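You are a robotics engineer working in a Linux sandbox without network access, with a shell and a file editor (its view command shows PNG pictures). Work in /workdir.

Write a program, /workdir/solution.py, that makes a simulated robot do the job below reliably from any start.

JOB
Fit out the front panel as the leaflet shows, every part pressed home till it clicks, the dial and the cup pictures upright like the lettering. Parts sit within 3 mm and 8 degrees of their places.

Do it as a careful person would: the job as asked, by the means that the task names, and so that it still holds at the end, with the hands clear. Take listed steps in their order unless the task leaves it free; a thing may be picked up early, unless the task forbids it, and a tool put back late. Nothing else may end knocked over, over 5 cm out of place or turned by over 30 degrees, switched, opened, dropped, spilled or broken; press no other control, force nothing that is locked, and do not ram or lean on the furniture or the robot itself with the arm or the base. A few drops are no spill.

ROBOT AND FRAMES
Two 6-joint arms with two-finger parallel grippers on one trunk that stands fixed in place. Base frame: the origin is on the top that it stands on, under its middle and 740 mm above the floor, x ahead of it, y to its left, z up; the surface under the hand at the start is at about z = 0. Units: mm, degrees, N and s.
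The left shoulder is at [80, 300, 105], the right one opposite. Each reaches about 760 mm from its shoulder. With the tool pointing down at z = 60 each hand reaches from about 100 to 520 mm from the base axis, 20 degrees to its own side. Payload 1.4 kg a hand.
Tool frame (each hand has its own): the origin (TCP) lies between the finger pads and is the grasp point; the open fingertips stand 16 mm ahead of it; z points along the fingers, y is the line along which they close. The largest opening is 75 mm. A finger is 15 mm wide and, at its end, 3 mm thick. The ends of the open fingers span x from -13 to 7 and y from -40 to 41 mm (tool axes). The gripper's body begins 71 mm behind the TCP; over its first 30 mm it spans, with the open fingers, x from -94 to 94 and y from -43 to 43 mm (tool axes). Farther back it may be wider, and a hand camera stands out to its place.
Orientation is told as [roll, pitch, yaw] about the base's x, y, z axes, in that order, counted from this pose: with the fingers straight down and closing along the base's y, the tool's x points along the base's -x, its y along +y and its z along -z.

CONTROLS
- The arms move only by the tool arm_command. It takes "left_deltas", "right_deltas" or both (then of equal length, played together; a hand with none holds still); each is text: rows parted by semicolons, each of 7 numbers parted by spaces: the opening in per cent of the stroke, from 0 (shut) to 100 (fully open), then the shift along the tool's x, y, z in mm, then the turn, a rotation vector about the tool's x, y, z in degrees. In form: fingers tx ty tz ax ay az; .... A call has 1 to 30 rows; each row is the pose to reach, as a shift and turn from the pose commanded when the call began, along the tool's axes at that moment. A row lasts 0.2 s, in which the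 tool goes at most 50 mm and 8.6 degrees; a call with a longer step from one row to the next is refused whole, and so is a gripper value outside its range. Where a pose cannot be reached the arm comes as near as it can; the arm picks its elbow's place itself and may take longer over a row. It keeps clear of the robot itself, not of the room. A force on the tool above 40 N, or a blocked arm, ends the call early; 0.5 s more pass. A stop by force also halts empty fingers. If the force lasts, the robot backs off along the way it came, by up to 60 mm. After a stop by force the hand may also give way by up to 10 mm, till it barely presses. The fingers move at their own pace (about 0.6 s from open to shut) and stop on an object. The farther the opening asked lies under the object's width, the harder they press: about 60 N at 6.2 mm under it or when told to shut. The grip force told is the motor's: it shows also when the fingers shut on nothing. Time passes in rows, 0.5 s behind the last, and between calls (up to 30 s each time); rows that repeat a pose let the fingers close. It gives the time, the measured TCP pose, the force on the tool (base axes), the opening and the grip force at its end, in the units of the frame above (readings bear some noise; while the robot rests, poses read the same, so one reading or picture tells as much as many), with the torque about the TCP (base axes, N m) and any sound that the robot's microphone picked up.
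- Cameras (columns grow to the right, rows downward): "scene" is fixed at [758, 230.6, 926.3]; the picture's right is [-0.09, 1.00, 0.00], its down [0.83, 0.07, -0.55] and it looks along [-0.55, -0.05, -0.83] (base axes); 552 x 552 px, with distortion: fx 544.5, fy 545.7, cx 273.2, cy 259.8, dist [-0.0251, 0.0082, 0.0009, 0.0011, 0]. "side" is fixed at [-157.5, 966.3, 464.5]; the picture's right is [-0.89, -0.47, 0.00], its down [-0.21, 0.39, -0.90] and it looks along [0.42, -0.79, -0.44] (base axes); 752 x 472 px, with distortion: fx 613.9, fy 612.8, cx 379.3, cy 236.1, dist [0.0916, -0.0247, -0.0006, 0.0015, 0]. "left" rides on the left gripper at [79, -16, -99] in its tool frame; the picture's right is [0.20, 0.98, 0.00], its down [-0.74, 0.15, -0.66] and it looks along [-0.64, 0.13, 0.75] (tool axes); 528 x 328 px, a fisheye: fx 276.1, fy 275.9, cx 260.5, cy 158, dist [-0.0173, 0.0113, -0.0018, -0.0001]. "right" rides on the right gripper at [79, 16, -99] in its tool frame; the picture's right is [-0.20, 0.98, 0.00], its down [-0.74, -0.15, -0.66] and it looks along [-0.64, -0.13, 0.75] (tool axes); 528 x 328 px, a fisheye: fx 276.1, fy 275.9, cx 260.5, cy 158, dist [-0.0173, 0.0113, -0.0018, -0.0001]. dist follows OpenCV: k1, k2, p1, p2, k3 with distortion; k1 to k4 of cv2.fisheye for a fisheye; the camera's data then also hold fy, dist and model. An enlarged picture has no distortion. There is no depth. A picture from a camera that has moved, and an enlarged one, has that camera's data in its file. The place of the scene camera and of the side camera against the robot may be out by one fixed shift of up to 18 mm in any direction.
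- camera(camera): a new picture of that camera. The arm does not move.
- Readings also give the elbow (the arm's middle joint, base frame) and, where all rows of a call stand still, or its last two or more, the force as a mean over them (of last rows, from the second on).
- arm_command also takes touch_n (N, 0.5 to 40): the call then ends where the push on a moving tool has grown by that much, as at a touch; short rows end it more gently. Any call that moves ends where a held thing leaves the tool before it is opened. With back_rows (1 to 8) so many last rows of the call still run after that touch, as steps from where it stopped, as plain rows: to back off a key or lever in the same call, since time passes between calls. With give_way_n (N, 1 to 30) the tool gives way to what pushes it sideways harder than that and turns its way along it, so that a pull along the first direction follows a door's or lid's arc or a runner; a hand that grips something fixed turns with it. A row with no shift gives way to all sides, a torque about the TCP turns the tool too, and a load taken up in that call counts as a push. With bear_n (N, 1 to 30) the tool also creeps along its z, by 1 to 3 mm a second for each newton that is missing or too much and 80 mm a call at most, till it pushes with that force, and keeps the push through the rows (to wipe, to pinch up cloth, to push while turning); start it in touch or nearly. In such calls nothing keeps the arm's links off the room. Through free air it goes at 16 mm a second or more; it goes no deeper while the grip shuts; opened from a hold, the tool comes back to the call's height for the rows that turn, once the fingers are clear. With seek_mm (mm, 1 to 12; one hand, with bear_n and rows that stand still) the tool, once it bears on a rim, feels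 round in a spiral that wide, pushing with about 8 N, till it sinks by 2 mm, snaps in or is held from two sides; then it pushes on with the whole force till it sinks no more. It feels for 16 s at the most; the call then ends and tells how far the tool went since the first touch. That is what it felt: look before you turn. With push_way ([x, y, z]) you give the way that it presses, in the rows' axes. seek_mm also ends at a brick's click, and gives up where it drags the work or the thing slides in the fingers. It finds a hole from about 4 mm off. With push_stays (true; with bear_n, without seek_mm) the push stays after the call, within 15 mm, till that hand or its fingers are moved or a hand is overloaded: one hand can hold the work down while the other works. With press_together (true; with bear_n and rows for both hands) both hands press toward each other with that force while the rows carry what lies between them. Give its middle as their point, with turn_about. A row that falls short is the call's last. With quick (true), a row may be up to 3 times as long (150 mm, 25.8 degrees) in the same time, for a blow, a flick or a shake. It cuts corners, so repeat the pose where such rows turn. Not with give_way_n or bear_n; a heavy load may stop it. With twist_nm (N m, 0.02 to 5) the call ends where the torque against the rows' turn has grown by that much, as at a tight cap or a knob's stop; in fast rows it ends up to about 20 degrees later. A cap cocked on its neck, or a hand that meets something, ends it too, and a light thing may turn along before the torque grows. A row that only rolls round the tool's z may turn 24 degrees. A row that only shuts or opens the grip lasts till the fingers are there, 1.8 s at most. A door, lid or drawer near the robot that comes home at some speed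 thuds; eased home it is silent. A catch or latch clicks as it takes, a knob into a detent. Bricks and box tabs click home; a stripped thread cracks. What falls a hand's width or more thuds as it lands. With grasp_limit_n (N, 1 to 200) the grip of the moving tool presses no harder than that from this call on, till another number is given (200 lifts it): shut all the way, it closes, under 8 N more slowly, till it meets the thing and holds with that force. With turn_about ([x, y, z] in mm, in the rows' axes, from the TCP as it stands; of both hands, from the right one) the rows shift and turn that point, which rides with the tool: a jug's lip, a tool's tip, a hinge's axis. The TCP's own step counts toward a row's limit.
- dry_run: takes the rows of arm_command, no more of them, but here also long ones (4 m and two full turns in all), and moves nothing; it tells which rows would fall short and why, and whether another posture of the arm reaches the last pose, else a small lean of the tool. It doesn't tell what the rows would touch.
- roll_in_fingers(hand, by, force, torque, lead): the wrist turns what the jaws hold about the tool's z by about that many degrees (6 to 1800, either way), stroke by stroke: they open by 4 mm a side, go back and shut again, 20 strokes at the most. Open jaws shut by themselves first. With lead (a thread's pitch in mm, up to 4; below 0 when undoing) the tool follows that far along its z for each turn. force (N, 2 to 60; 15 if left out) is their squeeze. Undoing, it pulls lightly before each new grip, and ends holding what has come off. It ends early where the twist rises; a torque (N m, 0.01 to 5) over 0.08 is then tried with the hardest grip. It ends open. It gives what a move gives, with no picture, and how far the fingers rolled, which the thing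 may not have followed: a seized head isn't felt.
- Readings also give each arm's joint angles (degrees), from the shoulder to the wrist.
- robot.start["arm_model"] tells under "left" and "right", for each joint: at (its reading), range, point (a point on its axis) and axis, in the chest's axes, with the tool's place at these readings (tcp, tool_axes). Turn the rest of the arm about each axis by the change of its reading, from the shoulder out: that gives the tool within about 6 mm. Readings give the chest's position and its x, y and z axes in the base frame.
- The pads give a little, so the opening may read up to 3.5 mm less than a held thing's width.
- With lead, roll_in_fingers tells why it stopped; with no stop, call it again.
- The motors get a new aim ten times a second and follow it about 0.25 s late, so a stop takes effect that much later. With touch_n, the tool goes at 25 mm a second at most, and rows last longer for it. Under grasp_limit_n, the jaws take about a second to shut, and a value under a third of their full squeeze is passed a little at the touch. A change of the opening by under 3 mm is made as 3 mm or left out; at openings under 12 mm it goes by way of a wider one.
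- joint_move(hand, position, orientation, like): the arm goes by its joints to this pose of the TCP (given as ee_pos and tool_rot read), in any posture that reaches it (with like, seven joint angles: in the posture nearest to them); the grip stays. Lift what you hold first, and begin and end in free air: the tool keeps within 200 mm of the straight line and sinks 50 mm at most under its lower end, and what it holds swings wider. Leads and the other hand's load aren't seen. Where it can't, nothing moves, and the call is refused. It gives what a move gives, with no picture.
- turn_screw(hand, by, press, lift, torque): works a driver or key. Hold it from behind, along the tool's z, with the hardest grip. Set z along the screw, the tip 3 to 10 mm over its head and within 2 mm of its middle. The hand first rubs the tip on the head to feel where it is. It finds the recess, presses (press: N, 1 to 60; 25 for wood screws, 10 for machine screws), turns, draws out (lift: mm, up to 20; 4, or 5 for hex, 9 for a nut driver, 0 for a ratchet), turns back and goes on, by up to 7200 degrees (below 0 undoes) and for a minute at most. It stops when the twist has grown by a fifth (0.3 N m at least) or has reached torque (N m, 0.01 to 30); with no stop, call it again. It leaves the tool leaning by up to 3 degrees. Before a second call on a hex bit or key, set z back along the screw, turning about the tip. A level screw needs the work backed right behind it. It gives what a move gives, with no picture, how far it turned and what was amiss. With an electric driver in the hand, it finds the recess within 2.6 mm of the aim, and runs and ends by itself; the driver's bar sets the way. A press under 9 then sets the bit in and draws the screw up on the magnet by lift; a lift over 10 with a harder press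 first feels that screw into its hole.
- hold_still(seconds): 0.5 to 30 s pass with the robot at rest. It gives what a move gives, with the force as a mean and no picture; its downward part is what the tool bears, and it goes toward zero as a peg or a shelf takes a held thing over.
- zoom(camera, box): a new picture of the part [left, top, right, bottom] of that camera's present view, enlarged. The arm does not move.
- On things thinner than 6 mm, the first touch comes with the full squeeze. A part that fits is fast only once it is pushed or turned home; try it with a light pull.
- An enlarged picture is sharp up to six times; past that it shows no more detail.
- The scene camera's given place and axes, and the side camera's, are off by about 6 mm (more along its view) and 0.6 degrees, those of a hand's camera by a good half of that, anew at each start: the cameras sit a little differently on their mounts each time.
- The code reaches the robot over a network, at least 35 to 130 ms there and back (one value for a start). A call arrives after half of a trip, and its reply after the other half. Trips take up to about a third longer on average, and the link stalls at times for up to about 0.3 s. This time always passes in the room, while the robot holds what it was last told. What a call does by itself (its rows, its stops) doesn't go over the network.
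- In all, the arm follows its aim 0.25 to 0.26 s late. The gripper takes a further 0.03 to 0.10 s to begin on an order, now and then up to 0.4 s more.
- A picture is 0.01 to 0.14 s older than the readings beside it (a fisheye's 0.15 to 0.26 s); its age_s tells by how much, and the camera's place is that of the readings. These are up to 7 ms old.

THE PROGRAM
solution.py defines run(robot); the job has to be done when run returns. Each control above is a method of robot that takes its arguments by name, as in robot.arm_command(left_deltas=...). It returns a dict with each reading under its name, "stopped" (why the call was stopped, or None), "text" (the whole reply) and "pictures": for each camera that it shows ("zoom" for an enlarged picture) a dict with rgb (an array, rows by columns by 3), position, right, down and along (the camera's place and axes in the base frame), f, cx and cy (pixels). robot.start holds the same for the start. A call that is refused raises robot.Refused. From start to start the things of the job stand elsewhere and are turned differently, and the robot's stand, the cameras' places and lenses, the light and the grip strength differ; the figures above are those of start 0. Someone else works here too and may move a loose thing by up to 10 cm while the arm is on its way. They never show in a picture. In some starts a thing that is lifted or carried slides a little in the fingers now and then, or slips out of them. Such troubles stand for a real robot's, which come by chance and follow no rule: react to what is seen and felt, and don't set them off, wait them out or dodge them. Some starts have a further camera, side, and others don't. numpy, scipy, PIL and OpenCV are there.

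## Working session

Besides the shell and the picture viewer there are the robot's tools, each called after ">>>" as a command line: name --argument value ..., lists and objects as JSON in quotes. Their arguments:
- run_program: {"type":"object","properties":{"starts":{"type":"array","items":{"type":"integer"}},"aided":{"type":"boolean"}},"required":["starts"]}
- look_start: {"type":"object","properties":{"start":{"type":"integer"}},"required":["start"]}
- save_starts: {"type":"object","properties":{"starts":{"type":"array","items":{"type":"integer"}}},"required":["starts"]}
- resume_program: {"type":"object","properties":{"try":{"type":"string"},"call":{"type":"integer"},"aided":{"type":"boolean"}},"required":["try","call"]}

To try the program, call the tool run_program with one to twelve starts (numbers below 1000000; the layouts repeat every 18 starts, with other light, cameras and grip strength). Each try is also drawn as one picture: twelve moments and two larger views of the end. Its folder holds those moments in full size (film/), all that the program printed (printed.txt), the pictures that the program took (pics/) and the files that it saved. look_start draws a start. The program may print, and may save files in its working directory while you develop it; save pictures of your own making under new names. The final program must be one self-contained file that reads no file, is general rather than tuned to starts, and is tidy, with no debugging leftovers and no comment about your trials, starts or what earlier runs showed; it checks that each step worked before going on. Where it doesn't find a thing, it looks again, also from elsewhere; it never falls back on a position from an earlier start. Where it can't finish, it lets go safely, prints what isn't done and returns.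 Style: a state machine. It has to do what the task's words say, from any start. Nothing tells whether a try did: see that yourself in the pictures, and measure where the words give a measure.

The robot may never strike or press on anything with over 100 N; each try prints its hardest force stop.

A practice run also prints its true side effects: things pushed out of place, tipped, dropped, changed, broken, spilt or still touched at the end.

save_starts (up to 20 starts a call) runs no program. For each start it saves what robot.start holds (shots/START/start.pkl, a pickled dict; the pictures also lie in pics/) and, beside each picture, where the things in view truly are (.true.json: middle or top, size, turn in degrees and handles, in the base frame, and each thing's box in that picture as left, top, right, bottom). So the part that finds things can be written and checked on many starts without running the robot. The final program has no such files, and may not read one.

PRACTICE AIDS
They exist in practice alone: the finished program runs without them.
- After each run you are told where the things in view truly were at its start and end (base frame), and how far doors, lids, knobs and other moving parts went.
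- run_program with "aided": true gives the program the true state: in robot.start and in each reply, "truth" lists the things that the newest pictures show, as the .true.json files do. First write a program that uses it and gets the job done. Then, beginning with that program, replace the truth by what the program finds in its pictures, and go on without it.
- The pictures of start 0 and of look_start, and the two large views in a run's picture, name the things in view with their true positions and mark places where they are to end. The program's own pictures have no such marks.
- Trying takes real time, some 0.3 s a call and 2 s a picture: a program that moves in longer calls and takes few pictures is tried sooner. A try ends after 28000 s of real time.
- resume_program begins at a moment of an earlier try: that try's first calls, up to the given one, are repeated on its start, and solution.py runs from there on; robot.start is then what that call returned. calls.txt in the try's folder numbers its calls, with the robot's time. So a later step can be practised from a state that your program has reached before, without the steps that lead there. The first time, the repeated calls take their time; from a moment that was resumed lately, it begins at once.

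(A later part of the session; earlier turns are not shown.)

```bash
cd /workdir && wc -l src/*.py && cat dev/build.py && cat dev/mk.sh && cat src/a_geom.py src/b_kin.py src/c_camera.py
```

```text
   103 src/a_geom.py
   103 src/b_kin.py
    36 src/c_camera.py
   170 src/d_shape.py
   127 src/e_models.py
   183 src/f_fit.py
   274 src/g_arm.py
   120 src/h_parts.py
   100 src/i_terrain.py
   215 src/j_plan.py
   141 src/k_survey.py
   241 src/l_sight.py
   271 src/m_bench.py
   383 src/n_job.py
  2467 total
import sys,glob
# usage: build.py [main file] ; concatenates src/*.py (+ experiment main)
parts=sys.argv[1:] 
if len(parts)==0: files=sorted(glob.glob('/workdir/src/*.py'))
else:
    upto=parts[0]; files=[f for f in sorted(glob.glob('/workdir/src/*.py')) if f.split('/')[-1][0]<=upto]+parts[1:]
open('/workdir/solution.py','w').write('\n'.join(open(f).read().rstrip('\n')+'\n\n' for f in files).rstrip('\n')+'\n')
#!/bin/sh
cd /workdir && python3 dev/build.py z dev/debug.py dev/record.py && python3 -c "import ast;ast.parse(open('solution.py').read())" && wc -l solution.py
import collections
import contextlib
import copy
import functools
import math
import re
import numpy as np
import cv2
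from scipy import ndimage, optimize

# --------------------------------------------------------------------------- geometry
EX, EY, EZ = np.eye(3)
TOOL_DOWN = np.diag([-1.0, 1.0, -1.0])


def unit(v):
    return v / max(float(np.linalg.norm(v)), 1e-12)


def rot(vec):
    """Rotation matrix of a rotation vector in degrees."""
    return cv2.Rodrigues(np.radians(np.asarray(vec, float)))[0]


def rotvec(R):
    """Rotation vector in degrees of a rotation matrix."""
    return np.degrees(cv2.Rodrigues(np.ascontiguousarray(R, float))[0].ravel())


def angle(R):
    return math.degrees(math.acos(min(1.0, max(-1.0, (R[0, 0] + R[1, 1] + R[2, 2] - 1) / 2))))


def between(a, b):
    return math.degrees(math.acos(min(1.0, max(-1.0, float(unit(a) @ unit(b))))))


def align(a, b):
    """The shortest rotation that takes direction a to direction b."""
    axis = np.cross(a, b)
    if np.linalg.norm(axis) < 1e-9:
        axis = np.cross(a, EX if abs(unit(a)[0]) < 0.9 else EY)
    return rot(unit(axis) * between(a, b))


def wrap(a):
    return (a + 180.0) % 360.0 - 180.0


def pose(R=np.eye(3), p=(0.0, 0.0, 0.0)):
    T = np.eye(4)
    T[:3, :3] = R
    T[:3, 3] = p
    return T


def shift(x, y, z):
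    return pose(p=(x, y, z))


def turn(x, y, z):
    return pose(rot((x, y, z)))


def inv(T):
    return pose(T[:3, :3].T, -T[:3, :3].T @ T[:3, 3])


def apply(T, pts):
    return np.asarray(pts, float) @ T[:3, :3].T + T[:3, 3]


def apply_each(stack, point):
    return stack[..., :3, :3] @ np.asarray(point, float) + stack[..., :3, 3]


def raised(T, dz):
    return shift(0, 0, dz) @ T


def blend(A, B, s):
    return pose(A[:3, :3] @ rot(rotvec(A[:3, :3].T @ B[:3, :3]) * s), A[:3, 3] + (B[:3, 3] - A[:3, 3]) * s)


def apart(A, B):
    """Distance in mm and degrees between two poses."""
    return float(np.linalg.norm(A[:3, 3] - B[:3, 3])), angle(A[:3, :3].T @ B[:3, :3])


def from_rpy(rpy):
    return rot((0, 0, rpy[2])) @ rot((0, rpy[1], 0)) @ rot((rpy[0], 0, 0)) @ TOOL_DOWN


def to_rpy(R):
    M = R @ TOOL_DOWN
    return [math.degrees(math.atan2(M[2, 1], M[2, 2])), math.degrees(math.asin(min(1.0, max(-1.0, -M[2, 0])))),
            math.degrees(math.atan2(M[1, 0], M[0, 0]))]


def orthonormal(M):
    U, _, Vt = np.linalg.svd(M)
    return U @ Vt

# --------------------------------------------------------------------------- kinematics
class Kinematics:
    """One arm: a turning base, three pitch joints, a sideways wrist joint and the roll.

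    Its six angles q are the azimuth, the three pitches, the sideways lean and the roll, in degrees;
    they differ from the robot's joint readings only by signs and offsets.
    """
    MOVING = [0, 1, 3, 4, 5, 6]
    MASSES = [0.0, 1.47, 0.98, 0.87, 0.0, 0.9]

    def __init__(self, model, chest):
        pts = np.array(model["point"], float)[self.MOVING] + chest
        axes = np.array(model["axis"], float)[self.MOVING]
        at = np.array(model["at"], float)[self.MOVING]
        tool = pose(orthonormal(np.array(model["tool_axes"], float).T), np.array(model["tcp"]) + chest)
        self.base = np.array([pts[0, 0], pts[0, 1], pts[1, 2]])
        n = unit(axes[1])
        out = np.cross(n, EZ)
        wrist = pts[5] + axes[5] * ((pts[4] - pts[5]) @ axes[5])
        links = [pts[2] - pts[1], pts[3] - pts[2], wrist - pts[3]]
        self.reach_out = float((pts[1] - self.base) @ out)
        self.lengths = np.array([math.hypot(v @ out, v[2]) for v in links])
        pitch = [math.degrees(math.atan2(v @ out, v[2])) % 360 for v in links]
        pitch[0] = wrap(pitch[0])
        self.tip = -apply(inv(tool), wrist)
        frame = rot((0, 0, math.degrees(math.atan2(out[1], out[0])))) @ rot((0, pitch[2], 0))
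        lean, roll = self._wrist(frame.T @ tool[:3, :3])
        q = np.array([math.degrees(math.atan2(out[1], out[0])), pitch[0], pitch[1] - pitch[0], pitch[2] - pitch[1], lean, roll])
        self.sign = np.sign([axes[0] @ EZ, axes[1] @ n, axes[2] @ n, axes[3] @ n, axes[4] @ frame[:, 0], axes[5] @ tool[:3, 2]])
        self.offset = q - self.sign * at
        limits = np.array(model["range"], float)[self.MOVING] * self.sign[:, None] + self.offset[:, None]
        self.low, self.high = limits.min(1), limits.max(1)

    @staticmethod
    def _wrist(M):
        return math.degrees(math.atan2(-M[1, 2], M[2, 2])), math.degrees(math.atan2(-M[0, 1], M[0, 0]))

    def from_reading(self, angles):
        return self.sign * np.array(angles, float)[self.MOVING] + self.offset

    def to_reading(self, q):
        angles = np.zeros(7)
        angles[self.MOVING] = (q - self.offset) * self.sign
        return angles

    def chain(self, q):
        """For one set of angles or a stack: the tool's pose, with a point on each joint's axis and that axis."""
        a = np.radians(q)[..., None]
        cos, sin, pitch = np.cos(a), np.sin(a), np.cumsum(a[..., 1:4, :], -2)
        out, n = cos[..., 0, :] * EX + sin[..., 0, :] * EY, cos[..., 0, :] * EY - sin[..., 0, :] * EX
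        along = out[..., None, :] * np.sin(pitch) + EZ * np.cos(pitch)
        pts, axes, T = np.empty(a.shape[:-1] + (3,)), np.empty(a.shape[:-1] + (3,)), np.zeros(a.shape[:-2] + (4, 4))
        pts[..., 0, :], pts[..., 1, :] = self.base, self.base + self.reach_out * out
        pts[..., 2:5, :] = pts[..., 1:2, :] + np.cumsum(along * self.lengths[:, None], -2)
        pts[..., 5, :] = pts[..., 4, :]
        x, ahead = out * np.cos(pitch[..., 2, :]) - EZ * np.sin(pitch[..., 2, :]), along[..., 2, :]
        y, z = n * cos[..., 4, :] + ahead * sin[..., 4, :], ahead * cos[..., 4, :] - n * sin[..., 4, :]
        axes[..., 0, :], axes[..., 1:4, :], axes[..., 4, :], axes[..., 5, :] = EZ, n[..., None, :], x, z
        T[..., :3, 0], T[..., :3, 1], T[..., :3, 2] = x * cos[..., 5, :] + y * sin[..., 5, :], y * cos[..., 5, :] - x * sin[..., 5, :], z
        T[..., :3, 3], T[..., 3, 3] = pts[..., 4, :] + T[..., :3, :3] @ self.tip, 1.0
        return T, pts, axes

    def fk(self, q):
        return self.chain(q)[0]

    def jacobian(self, q, point):
        """The shift in mm of a point of the tool and its turn in degrees (base axes) for one degree of each joint."""
        T, pts, axes = self.chain(q)
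        return np.vstack([np.cross(axes, apply(T, point) - pts).T * math.radians(1), axes.T])

    def torques(self, q, point, force):
        """The torques in N m with which a point of the tool exerts a force."""
        return force @ self.jacobian(q, point)[:3] / math.radians(1000)

    def loads(self, q):
        """The torque in N m that the arm's own weight puts on each joint."""
        T, pts, axes = self.chain(q)
        centres = np.array([pts[0], (pts[1] + pts[2]) / 2, (pts[2] + pts[3]) / 2, (pts[3] + pts[4]) / 2, pts[4], apply(T, (-40, 0, -105))])
        arms = ((centres[None] - pts[:, None]) * np.triu(np.tile(self.MASSES, (6, 1)))[..., None]).sum(1)
        return (axes * np.cross(arms, -0.00981 * EZ)).sum(1)

    def ik(self, T):
        """The elbow-up angles for one tool pose or a stack of them; nan where the arm is too short."""
        R = T[..., :3, :3]
        w = T[..., :3, 3] - R @ self.tip - self.base
        radius, azimuth = np.hypot(w[..., 0], w[..., 1]), np.arctan2(w[..., 1], w[..., 0])
        ca, sa = np.cos(azimuth)[..., None], np.sin(azimuth)[..., None]
        out, across, up = ca * R[..., 0, :] + sa * R[..., 1, :], ca * R[..., 1, :] - sa * R[..., 0, :], R[..., 2, :]
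        pitch = np.arctan2(out[..., 2], up[..., 2]) % (2 * math.pi)
        sp, cp = np.sin(pitch), np.cos(pitch)
        a, b, c = self.lengths
        u, v = radius - self.reach_out - c * sp, w[..., 2] - c * cp
        bend = (u * u + v * v - a * a - b * b) / (2 * a * b)
        elbow = np.arccos(np.where((np.abs(bend) < 1) & (radius > 40), bend, np.nan))
        shoulder = np.arctan2(u, v) - np.arctan2(b * np.sin(elbow), a + b * bend)
        lean = np.arctan2(-across[..., 2], out[..., 2] * sp + up[..., 2] * cp)
        roll = np.arctan2(up[..., 1] * sp - out[..., 1] * cp, out[..., 0] * cp - up[..., 0] * sp)
        return np.degrees(np.stack([azimuth, shoulder, elbow, pitch - shoulder - elbow, lean, roll], -1))

    def slack(self, q):
        """Degrees to the nearest end of a joint, the stretched elbow included; below 0 out of reach."""
        room = np.minimum(np.minimum(q - self.low, self.high - q).min(-1), (q[..., 2] - 12) / 2)
        return np.nan_to_num(room, nan=-99.0)
# --------------------------------------------------------------------------- pictures
class View:
    """A picture with its camera: T is the camera's pose (x right, y down, z along the view)."""

    def __init__(self, data):
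        self.rgb = data["rgb"]
        self.h, self.w = self.rgb.shape[:2]
        self.T = pose(orthonormal(np.array([data["right"], data["down"], data["along"]], float).T), data["position"])
        self.f = np.array([data["f"], data.get("fy", data["f"])], float)
        self.c = np.array([data["cx"], data["cy"]], float)
        self.dist = None if data.get("dist") is None else np.array(data["dist"], float)
        self.fisheye = data.get("model") == "fisheye"

    def pixels(self, pts):
        """Pixels of points given in the camera's frame."""
        pts = np.asarray(pts, float)
        xy = pts[..., :2] / np.maximum(pts[..., 2:], 1e-3)
        if self.dist is not None:
            r2 = (xy ** 2).sum(-1, keepdims=True)
            k = self.dist
            if self.fisheye:
                t = np.arctan(np.sqrt(r2))
                xy = xy * t * (1 + k[0] * t ** 2 + k[1] * t ** 4 + k[2] * t ** 6 + k[3] * t ** 8) / np.sqrt(r2 + 1e-12)
            else:
                r2 = np.minimum(r2, 1.5)
                xy = xy * (1 + k[0] * r2 + k[1] * r2 ** 2)
        return xy * self.f + self.c

    def rays(self, uv):
        """Directions in the camera's frame for pixels of an enlarged picture."""
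        xy = (np.asarray(uv, float) - self.c) / self.f
        return np.concatenate([xy, np.ones(xy.shape[:-1] + (1,))], -1)

    def inside(self, uv, border=0.0):
        return (uv[..., 0] >= border) & (uv[..., 0] <= self.w - 1 - border) & (uv[..., 1] >= border) & (uv[..., 1] <= self.h - 1 - border)
```

```bash
cd /workdir && cat src/d_shape.py src/e_models.py
```

```text
# --------------------------------------------------------------------------- colours
# Each tone is a stretch in the plane of log(red/green) and log(blue/green), from shade to full light,
# with its tolerance and its range of log brightness, once the bench's mat is balanced to MAT.
MAT = np.array([102.0, 150.0, 132.0])
TONES = {
    "mat": ((-0.28, -0.12), (-0.45, -0.14), 0.13, 4.1, 6.0),
    "white": ((-0.10, -0.08), (0.03, -0.04), 0.12, 4.5, 6.0),
    "steel": ((-0.05, -0.06), (0.05, -0.04), 0.12, 4.1, 6.0),
    "black": ((-0.10, -0.05), (0.03, -0.02), 0.25, 0.0, 4.2),
    "dark": ((-0.10, -0.05), (0.10, -0.10), 0.22, 0.0, 4.8),
    "ink": ((0.00, 0.00), (0.12, -0.50), 0.30, 0.0, 4.7),
    "chrome": ((0.00, 0.00), (0.01, 0.00), 99.0, 0.0, 9.0),
    "yellow": ((0.06, -0.72), (0.20, -1.40), 0.20, 3.6, 6.0),
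    "gold": ((0.10, -0.45), (0.30, -0.80), 0.22, 4.0, 6.0),
    "green": ((-0.65, -0.36), (-1.10, -0.62), 0.19, 3.3, 6.0),
    "lime": ((-0.62, -0.46), (-1.10, -0.75), 0.19, 3.3, 6.0),
    "blue": ((-0.33, 0.38), (-0.63, 0.68), 0.24, 3.5, 6.0),
    "red": ((0.58, -0.08), (1.45, -0.12), 0.20, 3.6, 6.0),
    "orange": ((0.40, -0.57), (0.62, -1.10), 0.22, 3.6, 6.0),
    "brown": ((0.05, -0.20), (0.68, -0.36), 0.15, 3.5, 5.05),
}
TONE_NAMES = list(TONES)
TONE_TABLE = np.array([[*a, *b, tol, lo, hi] for a, b, tol, lo, hi in TONES.values()], np.float32)


def colour_features(rgb):
    logs = np.log(rgb + np.float32(12))
    return logs[..., 0] - logs[..., 1], logs[..., 2] - logs[..., 1], np.maximum(np.maximum(logs[..., 0], logs[..., 1]), logs[..., 2])


def likeness(features, tone):
    """From 0 to 1, how well colours match a tone (a name, or indices that broadcast against them)."""
    u, v, light = features
    u0, v0, u1, v1, tol, lo, hi = np.moveaxis(TONE_TABLE[TONE_NAMES.index(tone) if isinstance(tone, str) else tone], -1, 0)
    du, dv = u1 - u0, v1 - v0
    s = np.clip(((u - u0) * du + (v - v0) * dv) / (du * du + dv * dv), 0, 1)
    d2 = ((u - u0 - s * du) ** 2 + (v - v0 - s * dv) ** 2) / (tol * tol)
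    return np.clip(np.minimum(light - lo, hi - light) * 2.5 + 0.5, 0, 1) / (1 + d2 * d2)


def mat_gain(rgb, previous=None):
    """Gains that bring the mat in this picture to MAT; the previous ones where little of it shows."""
    x = rgb[::3, ::3].reshape(-1, 3).astype(np.float32) + 1
    mat = (x[:, 1] > 1.15 * x[:, 0]) & (x[:, 1] < 2 * x[:, 0]) & (x[:, 1] > 0.97 * x[:, 2]) & (x[:, 2] > 0.7 * x[:, 1]) & (x[:, 1] > 60)
    if mat.mean() < (0.01 if previous is None else 0.15):
        return np.ones(3, np.float32) if previous is None else previous
    return (MAT / np.median(x[mat], 0)).astype(np.float32)


# --------------------------------------------------------------------------- shapes
def rect(w, d, z, x=0.0, y=0.0):
    return np.array([[x + w / 2, y - d / 2, z], [x + w / 2, y + d / 2, z], [x - w / 2, y + d / 2, z], [x - w / 2, y - d / 2, z]])


def circle(dia, z, x=0.0, y=0.0, n=24):
    a = np.arange(n) * 2 * math.pi / n
    return np.stack([x + dia / 2 * np.cos(a), y + dia / 2 * np.sin(a), np.full(n, float(z))], 1)


def lathe(profile, n=24):
    return [circle(dia, z, n=n) for dia, z in profile]


def flat(points, z):
    return np.array([[x, y, z] for x, y in points], float)


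def bevelled(w, d, z, c):
    return np.array([[sx * (w / 2 - a * c), sy * (d / 2 - (1 - a) * c), z]
                     for sx, sy, order in ((1, -1, (1, 0)), (1, 1, (0, 1)), (-1, 1, (1, 0)), (-1, -1, (0, 1))) for a in order])


class Solid:
    """A convex body lofted through rings of points, which run anticlockwise and rise."""

    def __init__(self, tone, rings, outlined=True, opaque=True):
        rings = np.array(rings, float)
        k, n = rings.shape[:2]
        self.tone, self.outlined, self.opaque, self.verts = TONE_NAMES.index(tone), outlined, opaque, rings.reshape(-1, 3)
        faces = [[r * n + i, r * n + (i + 1) % n, (r + 1) * n + (i + 1) % n, (r + 1) * n + i] for r in range(k - 1) for i in range(n)]
        faces += [list(range(n))[::-1], list(range((k - 1) * n, k * n))]
        self.normals = np.array([unit(np.cross(self.verts[f], np.roll(self.verts[f], -1, 0)).sum(0)) for f in faces])
        self.offsets = (self.normals @ self.verts.T).max(1)
        owner = {(f[i], f[(i + 1) % len(f)]): j for j, f in enumerate(faces) for i in range(len(f))}
        self.edges = np.array([(a, b, j, owner[b, a]) for (a, b), j in owner.items()])
        self.centre = (self.verts.min(0) + self.verts.max(0)) / 2
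        self.radius = float(np.linalg.norm(self.verts - self.centre, axis=1).max())

    def entry(self, eye, rays, grow):
        """Where each ray from the eye enters, as a share of its length; inf for a miss."""
        rate = self.normals @ rays.T
        t = (self.offsets + grow - self.normals @ eye)[:, None] / np.where(np.abs(rate) < 1e-9, 1e-9, rate)
        enter, leave = np.where(rate <= -1e-9, t, 0.0).max(0), np.where(rate > -1e-9, t, np.inf).min(0)
        return np.where(enter < leave, enter, np.inf)


class Mark:
    """A line on a face that looks up the shape's z; its tone lies to the left of it."""

    def __init__(self, tone, pts, closed=True, near_side=False):
        pts = np.array(pts, float)
        self.tone, self.closed, self.near_side = TONE_NAMES.index(tone), closed, near_side
        self.a, self.b = (pts, np.roll(pts, -1, 0)) if closed else (pts[:-1], pts[1:])


class Shape:
    """Solids and the marks on them."""

    def __init__(self, solids, marks=()):
        self.solids, self.marks = [s for s in solids if s.opaque], list(marks)
        self.verts = np.vstack([s.verts for s in solids])
        self.radius = float(np.linalg.norm(self.verts, axis=1).max())
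        a, b, tone, left, right, rim = [], [], [], [], [], []
        for s in solids:
            if s.outlined:
                a.append(s.verts[s.edges[:, 0]]), b.append(s.verts[s.edges[:, 1]])
                left.append(s.normals[s.edges[:, 2]]), right.append(s.normals[s.edges[:, 3]])
                tone.append(np.full(len(s.edges), s.tone)), rim.append(np.zeros(len(s.edges), bool))
        for m in self.marks:
            up = np.tile(EZ, (len(m.a), 1))
            a.append(m.a), b.append(m.b), left.append(up), right.append(np.cross(m.b - m.a, EZ) if m.near_side else -up)
            tone.append(np.full(len(m.a), m.tone)), rim.append(np.ones(len(m.a), bool))
        self.a, self.b, self.tone, self.left, self.right, self.marked = (np.concatenate(x) for x in (a, b, tone, left, right, rim))

    def first_hit(self, eye, pts, grow=0.0):
        """The share of the way to each point at which the shape is met, and the tone there (-1 for none)."""
        share, tone, rays = np.full(len(pts), np.inf), np.full(len(pts), -1), pts - eye
        to = np.array([s.centre for s in self.solids]) - eye
        off = (to ** 2).sum(1)[:, None] - (to @ rays.T) ** 2 / np.einsum("ij,ij->i", rays, rays)
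        for solid, distance in zip(self.solids, off):
            k = np.nonzero(distance < (solid.radius + 2 * abs(grow)) ** 2)[0]
            if len(k):
                entry = solid.entry(eye, rays[k], grow)
                tone[k[entry < share[k]]] = solid.tone
                share[k] = np.minimum(share[k], entry)
        return share, tone

    def paint(self, eye, pts):
        """The tone that shows on the way to each point, closed marks included (-1 for none)."""
        share, tone = self.first_hit(eye, pts)
        for m in self.marks:
            if m.closed and eye[2] > m.a[0, 2]:
                at = eye + (pts - eye) * ((m.a[0, 2] - eye[2]) / np.minimum(pts[:, 2:] - eye[2], -1e-6))
                side = (m.b - m.a)[:, 0] * (at[:, 1:2] - m.a[:, 1]) - (m.b - m.a)[:, 1] * (at[:, :1] - m.a[:, 0])
                tone[(side > 0).all(1)] = m.tone
                tone[(side < 0).all(1)] = TONE_NAMES.index("chrome")
        return tone

    def outline(self, eye, step):
        """Points about a step apart on the edges that show from the eye: their edges and shares along them."""
        view = eye - self.a
        shown = np.nonzero(((view * self.left).sum(1) > 0) & ((view * self.right).sum(1) <= 0))[0]
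        ends = np.cumsum(np.linalg.norm(self.b[shown] - self.a[shown], axis=1))
        along = np.arange(step / 2, ends[-1], step) if len(shown) else np.zeros(0)
        k = np.searchsorted(ends, along)
        starts = np.concatenate([[0.0], ends])[k]
        edge, share = shown[k], (along - starts) / (ends[k] - starts)
        pts, tangent = self.on_edges(edge, share)
        if len(self.solids) > 1:
            away = np.cross(tangent, eye - pts)
            beside = pts + 0.8 * away / np.maximum(np.linalg.norm(away, axis=1, keepdims=True), 1e-9)
            keep = self.first_hit(eye, pts, -0.25)[0] > 1
            keep &= self.marked[edge] | (self.first_hit(eye, beside)[1] != self.tone[edge])
            edge, share = edge[keep], share[keep]
        return edge, share

    def on_edges(self, edge, share):
        d = self.b[edge] - self.a[edge]
        return self.a[edge] + d * share[:, None], d / np.linalg.norm(d, axis=1, keepdims=True)

# --------------------------------------------------------------------------- the parts, the panel and the hand
def cup(x, half, foot, top):
    """The outlines of a cup picture: its body without the handle, and its saucer."""
    return [[(x - foot, -3.9), (x + foot, -3.9), (x + half, top), (x - half, top)],
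            [(x - half, -5.9), (x + half, -5.9), (x + half, -4.8), (x - half, -4.8)]]


CAP_PICTURES = {
    "white": ("ink", cup(-0.45, 4.6, 2.7, 1.4)),
    "yellow": ("ink", cup(-0.45, 4.6, 2.7, 5.4)),
    "green": ("white", cup(-4.75, 2.95, 1.75, 1.4) + cup(3.85, 2.95, 1.75, 1.4)),
    "blue": ("white", cup(-4.75, 2.95, 1.75, 5.4) + cup(3.85, 2.95, 1.75, 5.4)),
    "red": ("white", [[(-3.8, -3.8), (3.8, -3.8), (3.8, 3.8), (-3.8, 3.8)]]),
}


def cap_shape(colour):
    ink, outlines = CAP_PICTURES[colour]
    rings = [bevelled(20.1, 18.1, -8.5, 0.01), bevelled(21.8, 19.8, -7.6, 0.85), bevelled(21.8, 19.8, 7.6, 0.85), bevelled(20.1, 18.1, 8.5, 0.01)]
    return Shape([Solid(colour, rings)], [Mark(ink, flat(o, 8.5)) for o in outlines])


def gauge_shape():
    def needle(*points):
        return Mark("red", flat(points, 15.9) @ rot((0, 0, 225)).T, closed=False)
    return Shape([Solid("black", lathe([(42.8, -17.5), (45.8, -16), (45.8, 4.6)], 16)),
                  Solid("chrome", lathe([(54, 4.6), (54, 15.3), (51.7, 16.9)], 32), opaque=False),
                  Solid("chrome", lathe([(54, 4.6), (54, 13.6)], 16), outlined=False)],
                 [Mark("white", circle(47.2, 14.6, n=32)), needle((3, -0.7), (16, -0.35)), needle((16, 0.35), (3, 0.7)),
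                  needle((-3, 0.9), (-6.2, 0.9), (-6.2, -0.9), (-3, -0.9))])


DIAL_Z, DIAL_CELL, DIAL_SPAN = 14.6, 0.4, np.arange(-60, 61) * 0.4


def dial_ink():
    """What is printed on the gauge's dial, from 0 to 1, on the cells of DIAL_SPAN; rows run along y."""
    ink = np.zeros((484, 484), np.uint8)

    def stroke(bearing, near_end, far_end, mm):
        way = np.array([math.cos(math.radians(bearing)), -math.sin(math.radians(bearing))])
        cv2.line(ink, *(tuple(int(v) for v in 242 + 10 * r * way) for r in (near_end, far_end)), 255, int(mm * 10))
    for k in range(21):
        stroke(225 - 13.5 * k, 19.5 if k % 5 else 17.2, 21.6, 0.4)
    for ends in ((0, 0, 4.7), (-5, 0, 1.6), (0, 7, 1.2), (7, 17, 0.6)):
        stroke(225, *ends)
    for text, x, y, width in (("0", -8.8, -8.5, 3.8), ("4", -11.4, 4.7, 4), ("8", -0.1, 12.3, 3.8), ("12", 11.2, 4.7, 7.6), ("16", 8.6, -8.4, 7.6), ("bar", 0, -13.3, 11)):
        glyphs = cv2.putText(np.zeros((90, 200), np.uint8), text, (10, 70), cv2.FONT_HERSHEY_SIMPLEX, 2.2, 255, 5)
        left, top, w, h = cv2.boundingRect(glyphs)
        patch = ink[int(215 - 10 * y):, int(242 + 10 * x - 5 * width):][:54, :int(10 * width)]
        np.maximum(patch, cv2.resize(glyphs[top:top + h, left:left + w], patch.shape[::-1]), out=patch)
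    return cv2.resize(ink[::-1].astype(np.float32) / 255, (121, 121), interpolation=cv2.INTER_AREA)


DIAL_INK = dial_ink()


def lens_shape(tone):
    return Shape([Solid("black", lathe([(9, -17), (11.5, -15.5), (11.5, 3)], 16)),
                  Solid("chrome", lathe([(18, 3), (18, 4.8)], 16), outlined=False),
                  Solid(tone, lathe([(16.5, 4.8), (16.5, 14.2), (11.9, 16.3), (5, 17)], 16))])


def rocker_shape():
    def paddle(side):
        foot = rect(21, 14, 7.5, 0, 7 * side)
        return Solid("red", [foot, np.array([[x, y, 14 + 2.5 * abs(y) / 14] for x, y, _ in foot])])
    flange = [bevelled(24.3, 32.2, 3.5, 0.01), bevelled(26.8, 34.7, 4.75, 1.25), bevelled(26.8, 34.7, 6.25, 1.25), bevelled(24.3, 32.2, 7.5, 0.01)]
    return Shape([Solid("black", [rect(18.8, 26.8, -16.4), rect(21.2, 29.2, -15.2), rect(21.2, 29.2, 3.5)]),
                  Solid("black", flange), paddle(1), paddle(-1)])


def knob_shape():
    return Shape([Solid("brown", lathe([(42.1, -14), (42.3, 8.5), (33.2, 13)], 32))], [Mark("brown", circle(21.7, 14)[::-1])])


@functools.lru_cache(None)
def finger_shape(opening):
    """Both fingers and the plate that carries them, in the tool's frame."""
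    def ring(side, z):
        front, rear = np.interp(z, [-62, 10.3, 16], [9.4, 8.2, 7.1]), np.interp(z, [-62, -50.4, 5.3, 16], [-70, -61, -15, -4])
        inner, outer = np.interp(z, [-50.4, -12, 16], [2.7, 0.7, -0.2]), np.interp(z, [-50.4, -12, 16], [21.9, 6.3, 2.0])
        return rect(front - rear, outer - inner, z, (front + rear) / 2, side * (opening + inner + outer) / 2)
    solids = [Solid("dark", [rect(100, 130, z, -44) for z in (-100, -62)], outlined=False)]
    for side in (-1, 1):
        solids += [Solid("dark", [ring(side, z) for z in (-62, -50.4)], outlined=False),
                   Solid("dark", [ring(side, z) for z in (-50.4, -12)]), Solid("dark", [ring(side, z) for z in (-12, 5.3, 10.3, 16)])]
    return Shape(solids)


PANEL_TOP, BOARD_TOP = 34.0, 8.0
SOCKET_X, SHAFT_X = [-67.0, -36.0, -5.0, 26.0, 57.0], [-190.0, 190.0]


def panel_shape():
    """The bare panel: the origin is the middle of its top, x runs along the lettering."""
    solids = [Solid("steel", [rect(439.8, 109.1, z) for z in (-PANEL_TOP, 0)], outlined=False),
              Solid("black", [rect(164, 35.7, z, -5) for z in (0, 6.7)], opaque=False)]
    solids += [Solid("black", [rect(8, 21, z, -82.5 + 31 * k) for z in (0, 6.7)], outlined=False) for k in range(6)]
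    marks = [Mark("steel", rect(439.8, 109.1, 0)), Mark("steel", circle(49.1, 0, -125)[::-1], near_side=True),
             Mark("steel", rect(24.1, 32.45, 0, 141.8)[::-1], near_side=True)]
    marks += [Mark("gold", circle(6.1, 0.1, x, n=12)) for x in SOCKET_X]
    for side, x in zip((-1, 1), SHAFT_X):
        marks.append(Mark("steel", circle(14.8, 0, 100, 22 * side, 16)[::-1], near_side=True))
        solids += [Solid("gold", [circle(22.5, z, x, n=6) for z in (0, 5.3)]),
                   Solid("steel", [circle(7, z, x, n=8) for z in (5.3, 20)], outlined=False),
                   Solid("black", [rect(164, 7.35, z, -5, 14.2 * side) for z in (0, 6.7)], outlined=False)]
    return Shape(solids, marks)


PANEL = panel_shape()


def stand_shape(bases):
    """The mast at the origin and the feet of the arms."""
    solids = [Solid("dark", lathe([(108, 0), (108, 45), (76, 110)], 12)), Solid("dark", [circle(60, 50, 8, n=12), circle(60, 900, -290, n=12)])]
    for x, y, _ in bases:
        solids += [Solid("dark", [rect(80, 210, z, x, y) for z in (0, 10)]), Solid("dark", [circle(110, z, x, y, 12) for z in (0, 190)])]
    return Shape(solids)


def leaflet_shape():
    """The leaflet on its stand: the origin is the middle of its foot, y points to the back."""
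    return Shape([Solid("white", [rect(424, 196, 0, 0, 97), rect(424, 8, 268, 0, 138)])])


LEAFLET = leaflet_shape()
```

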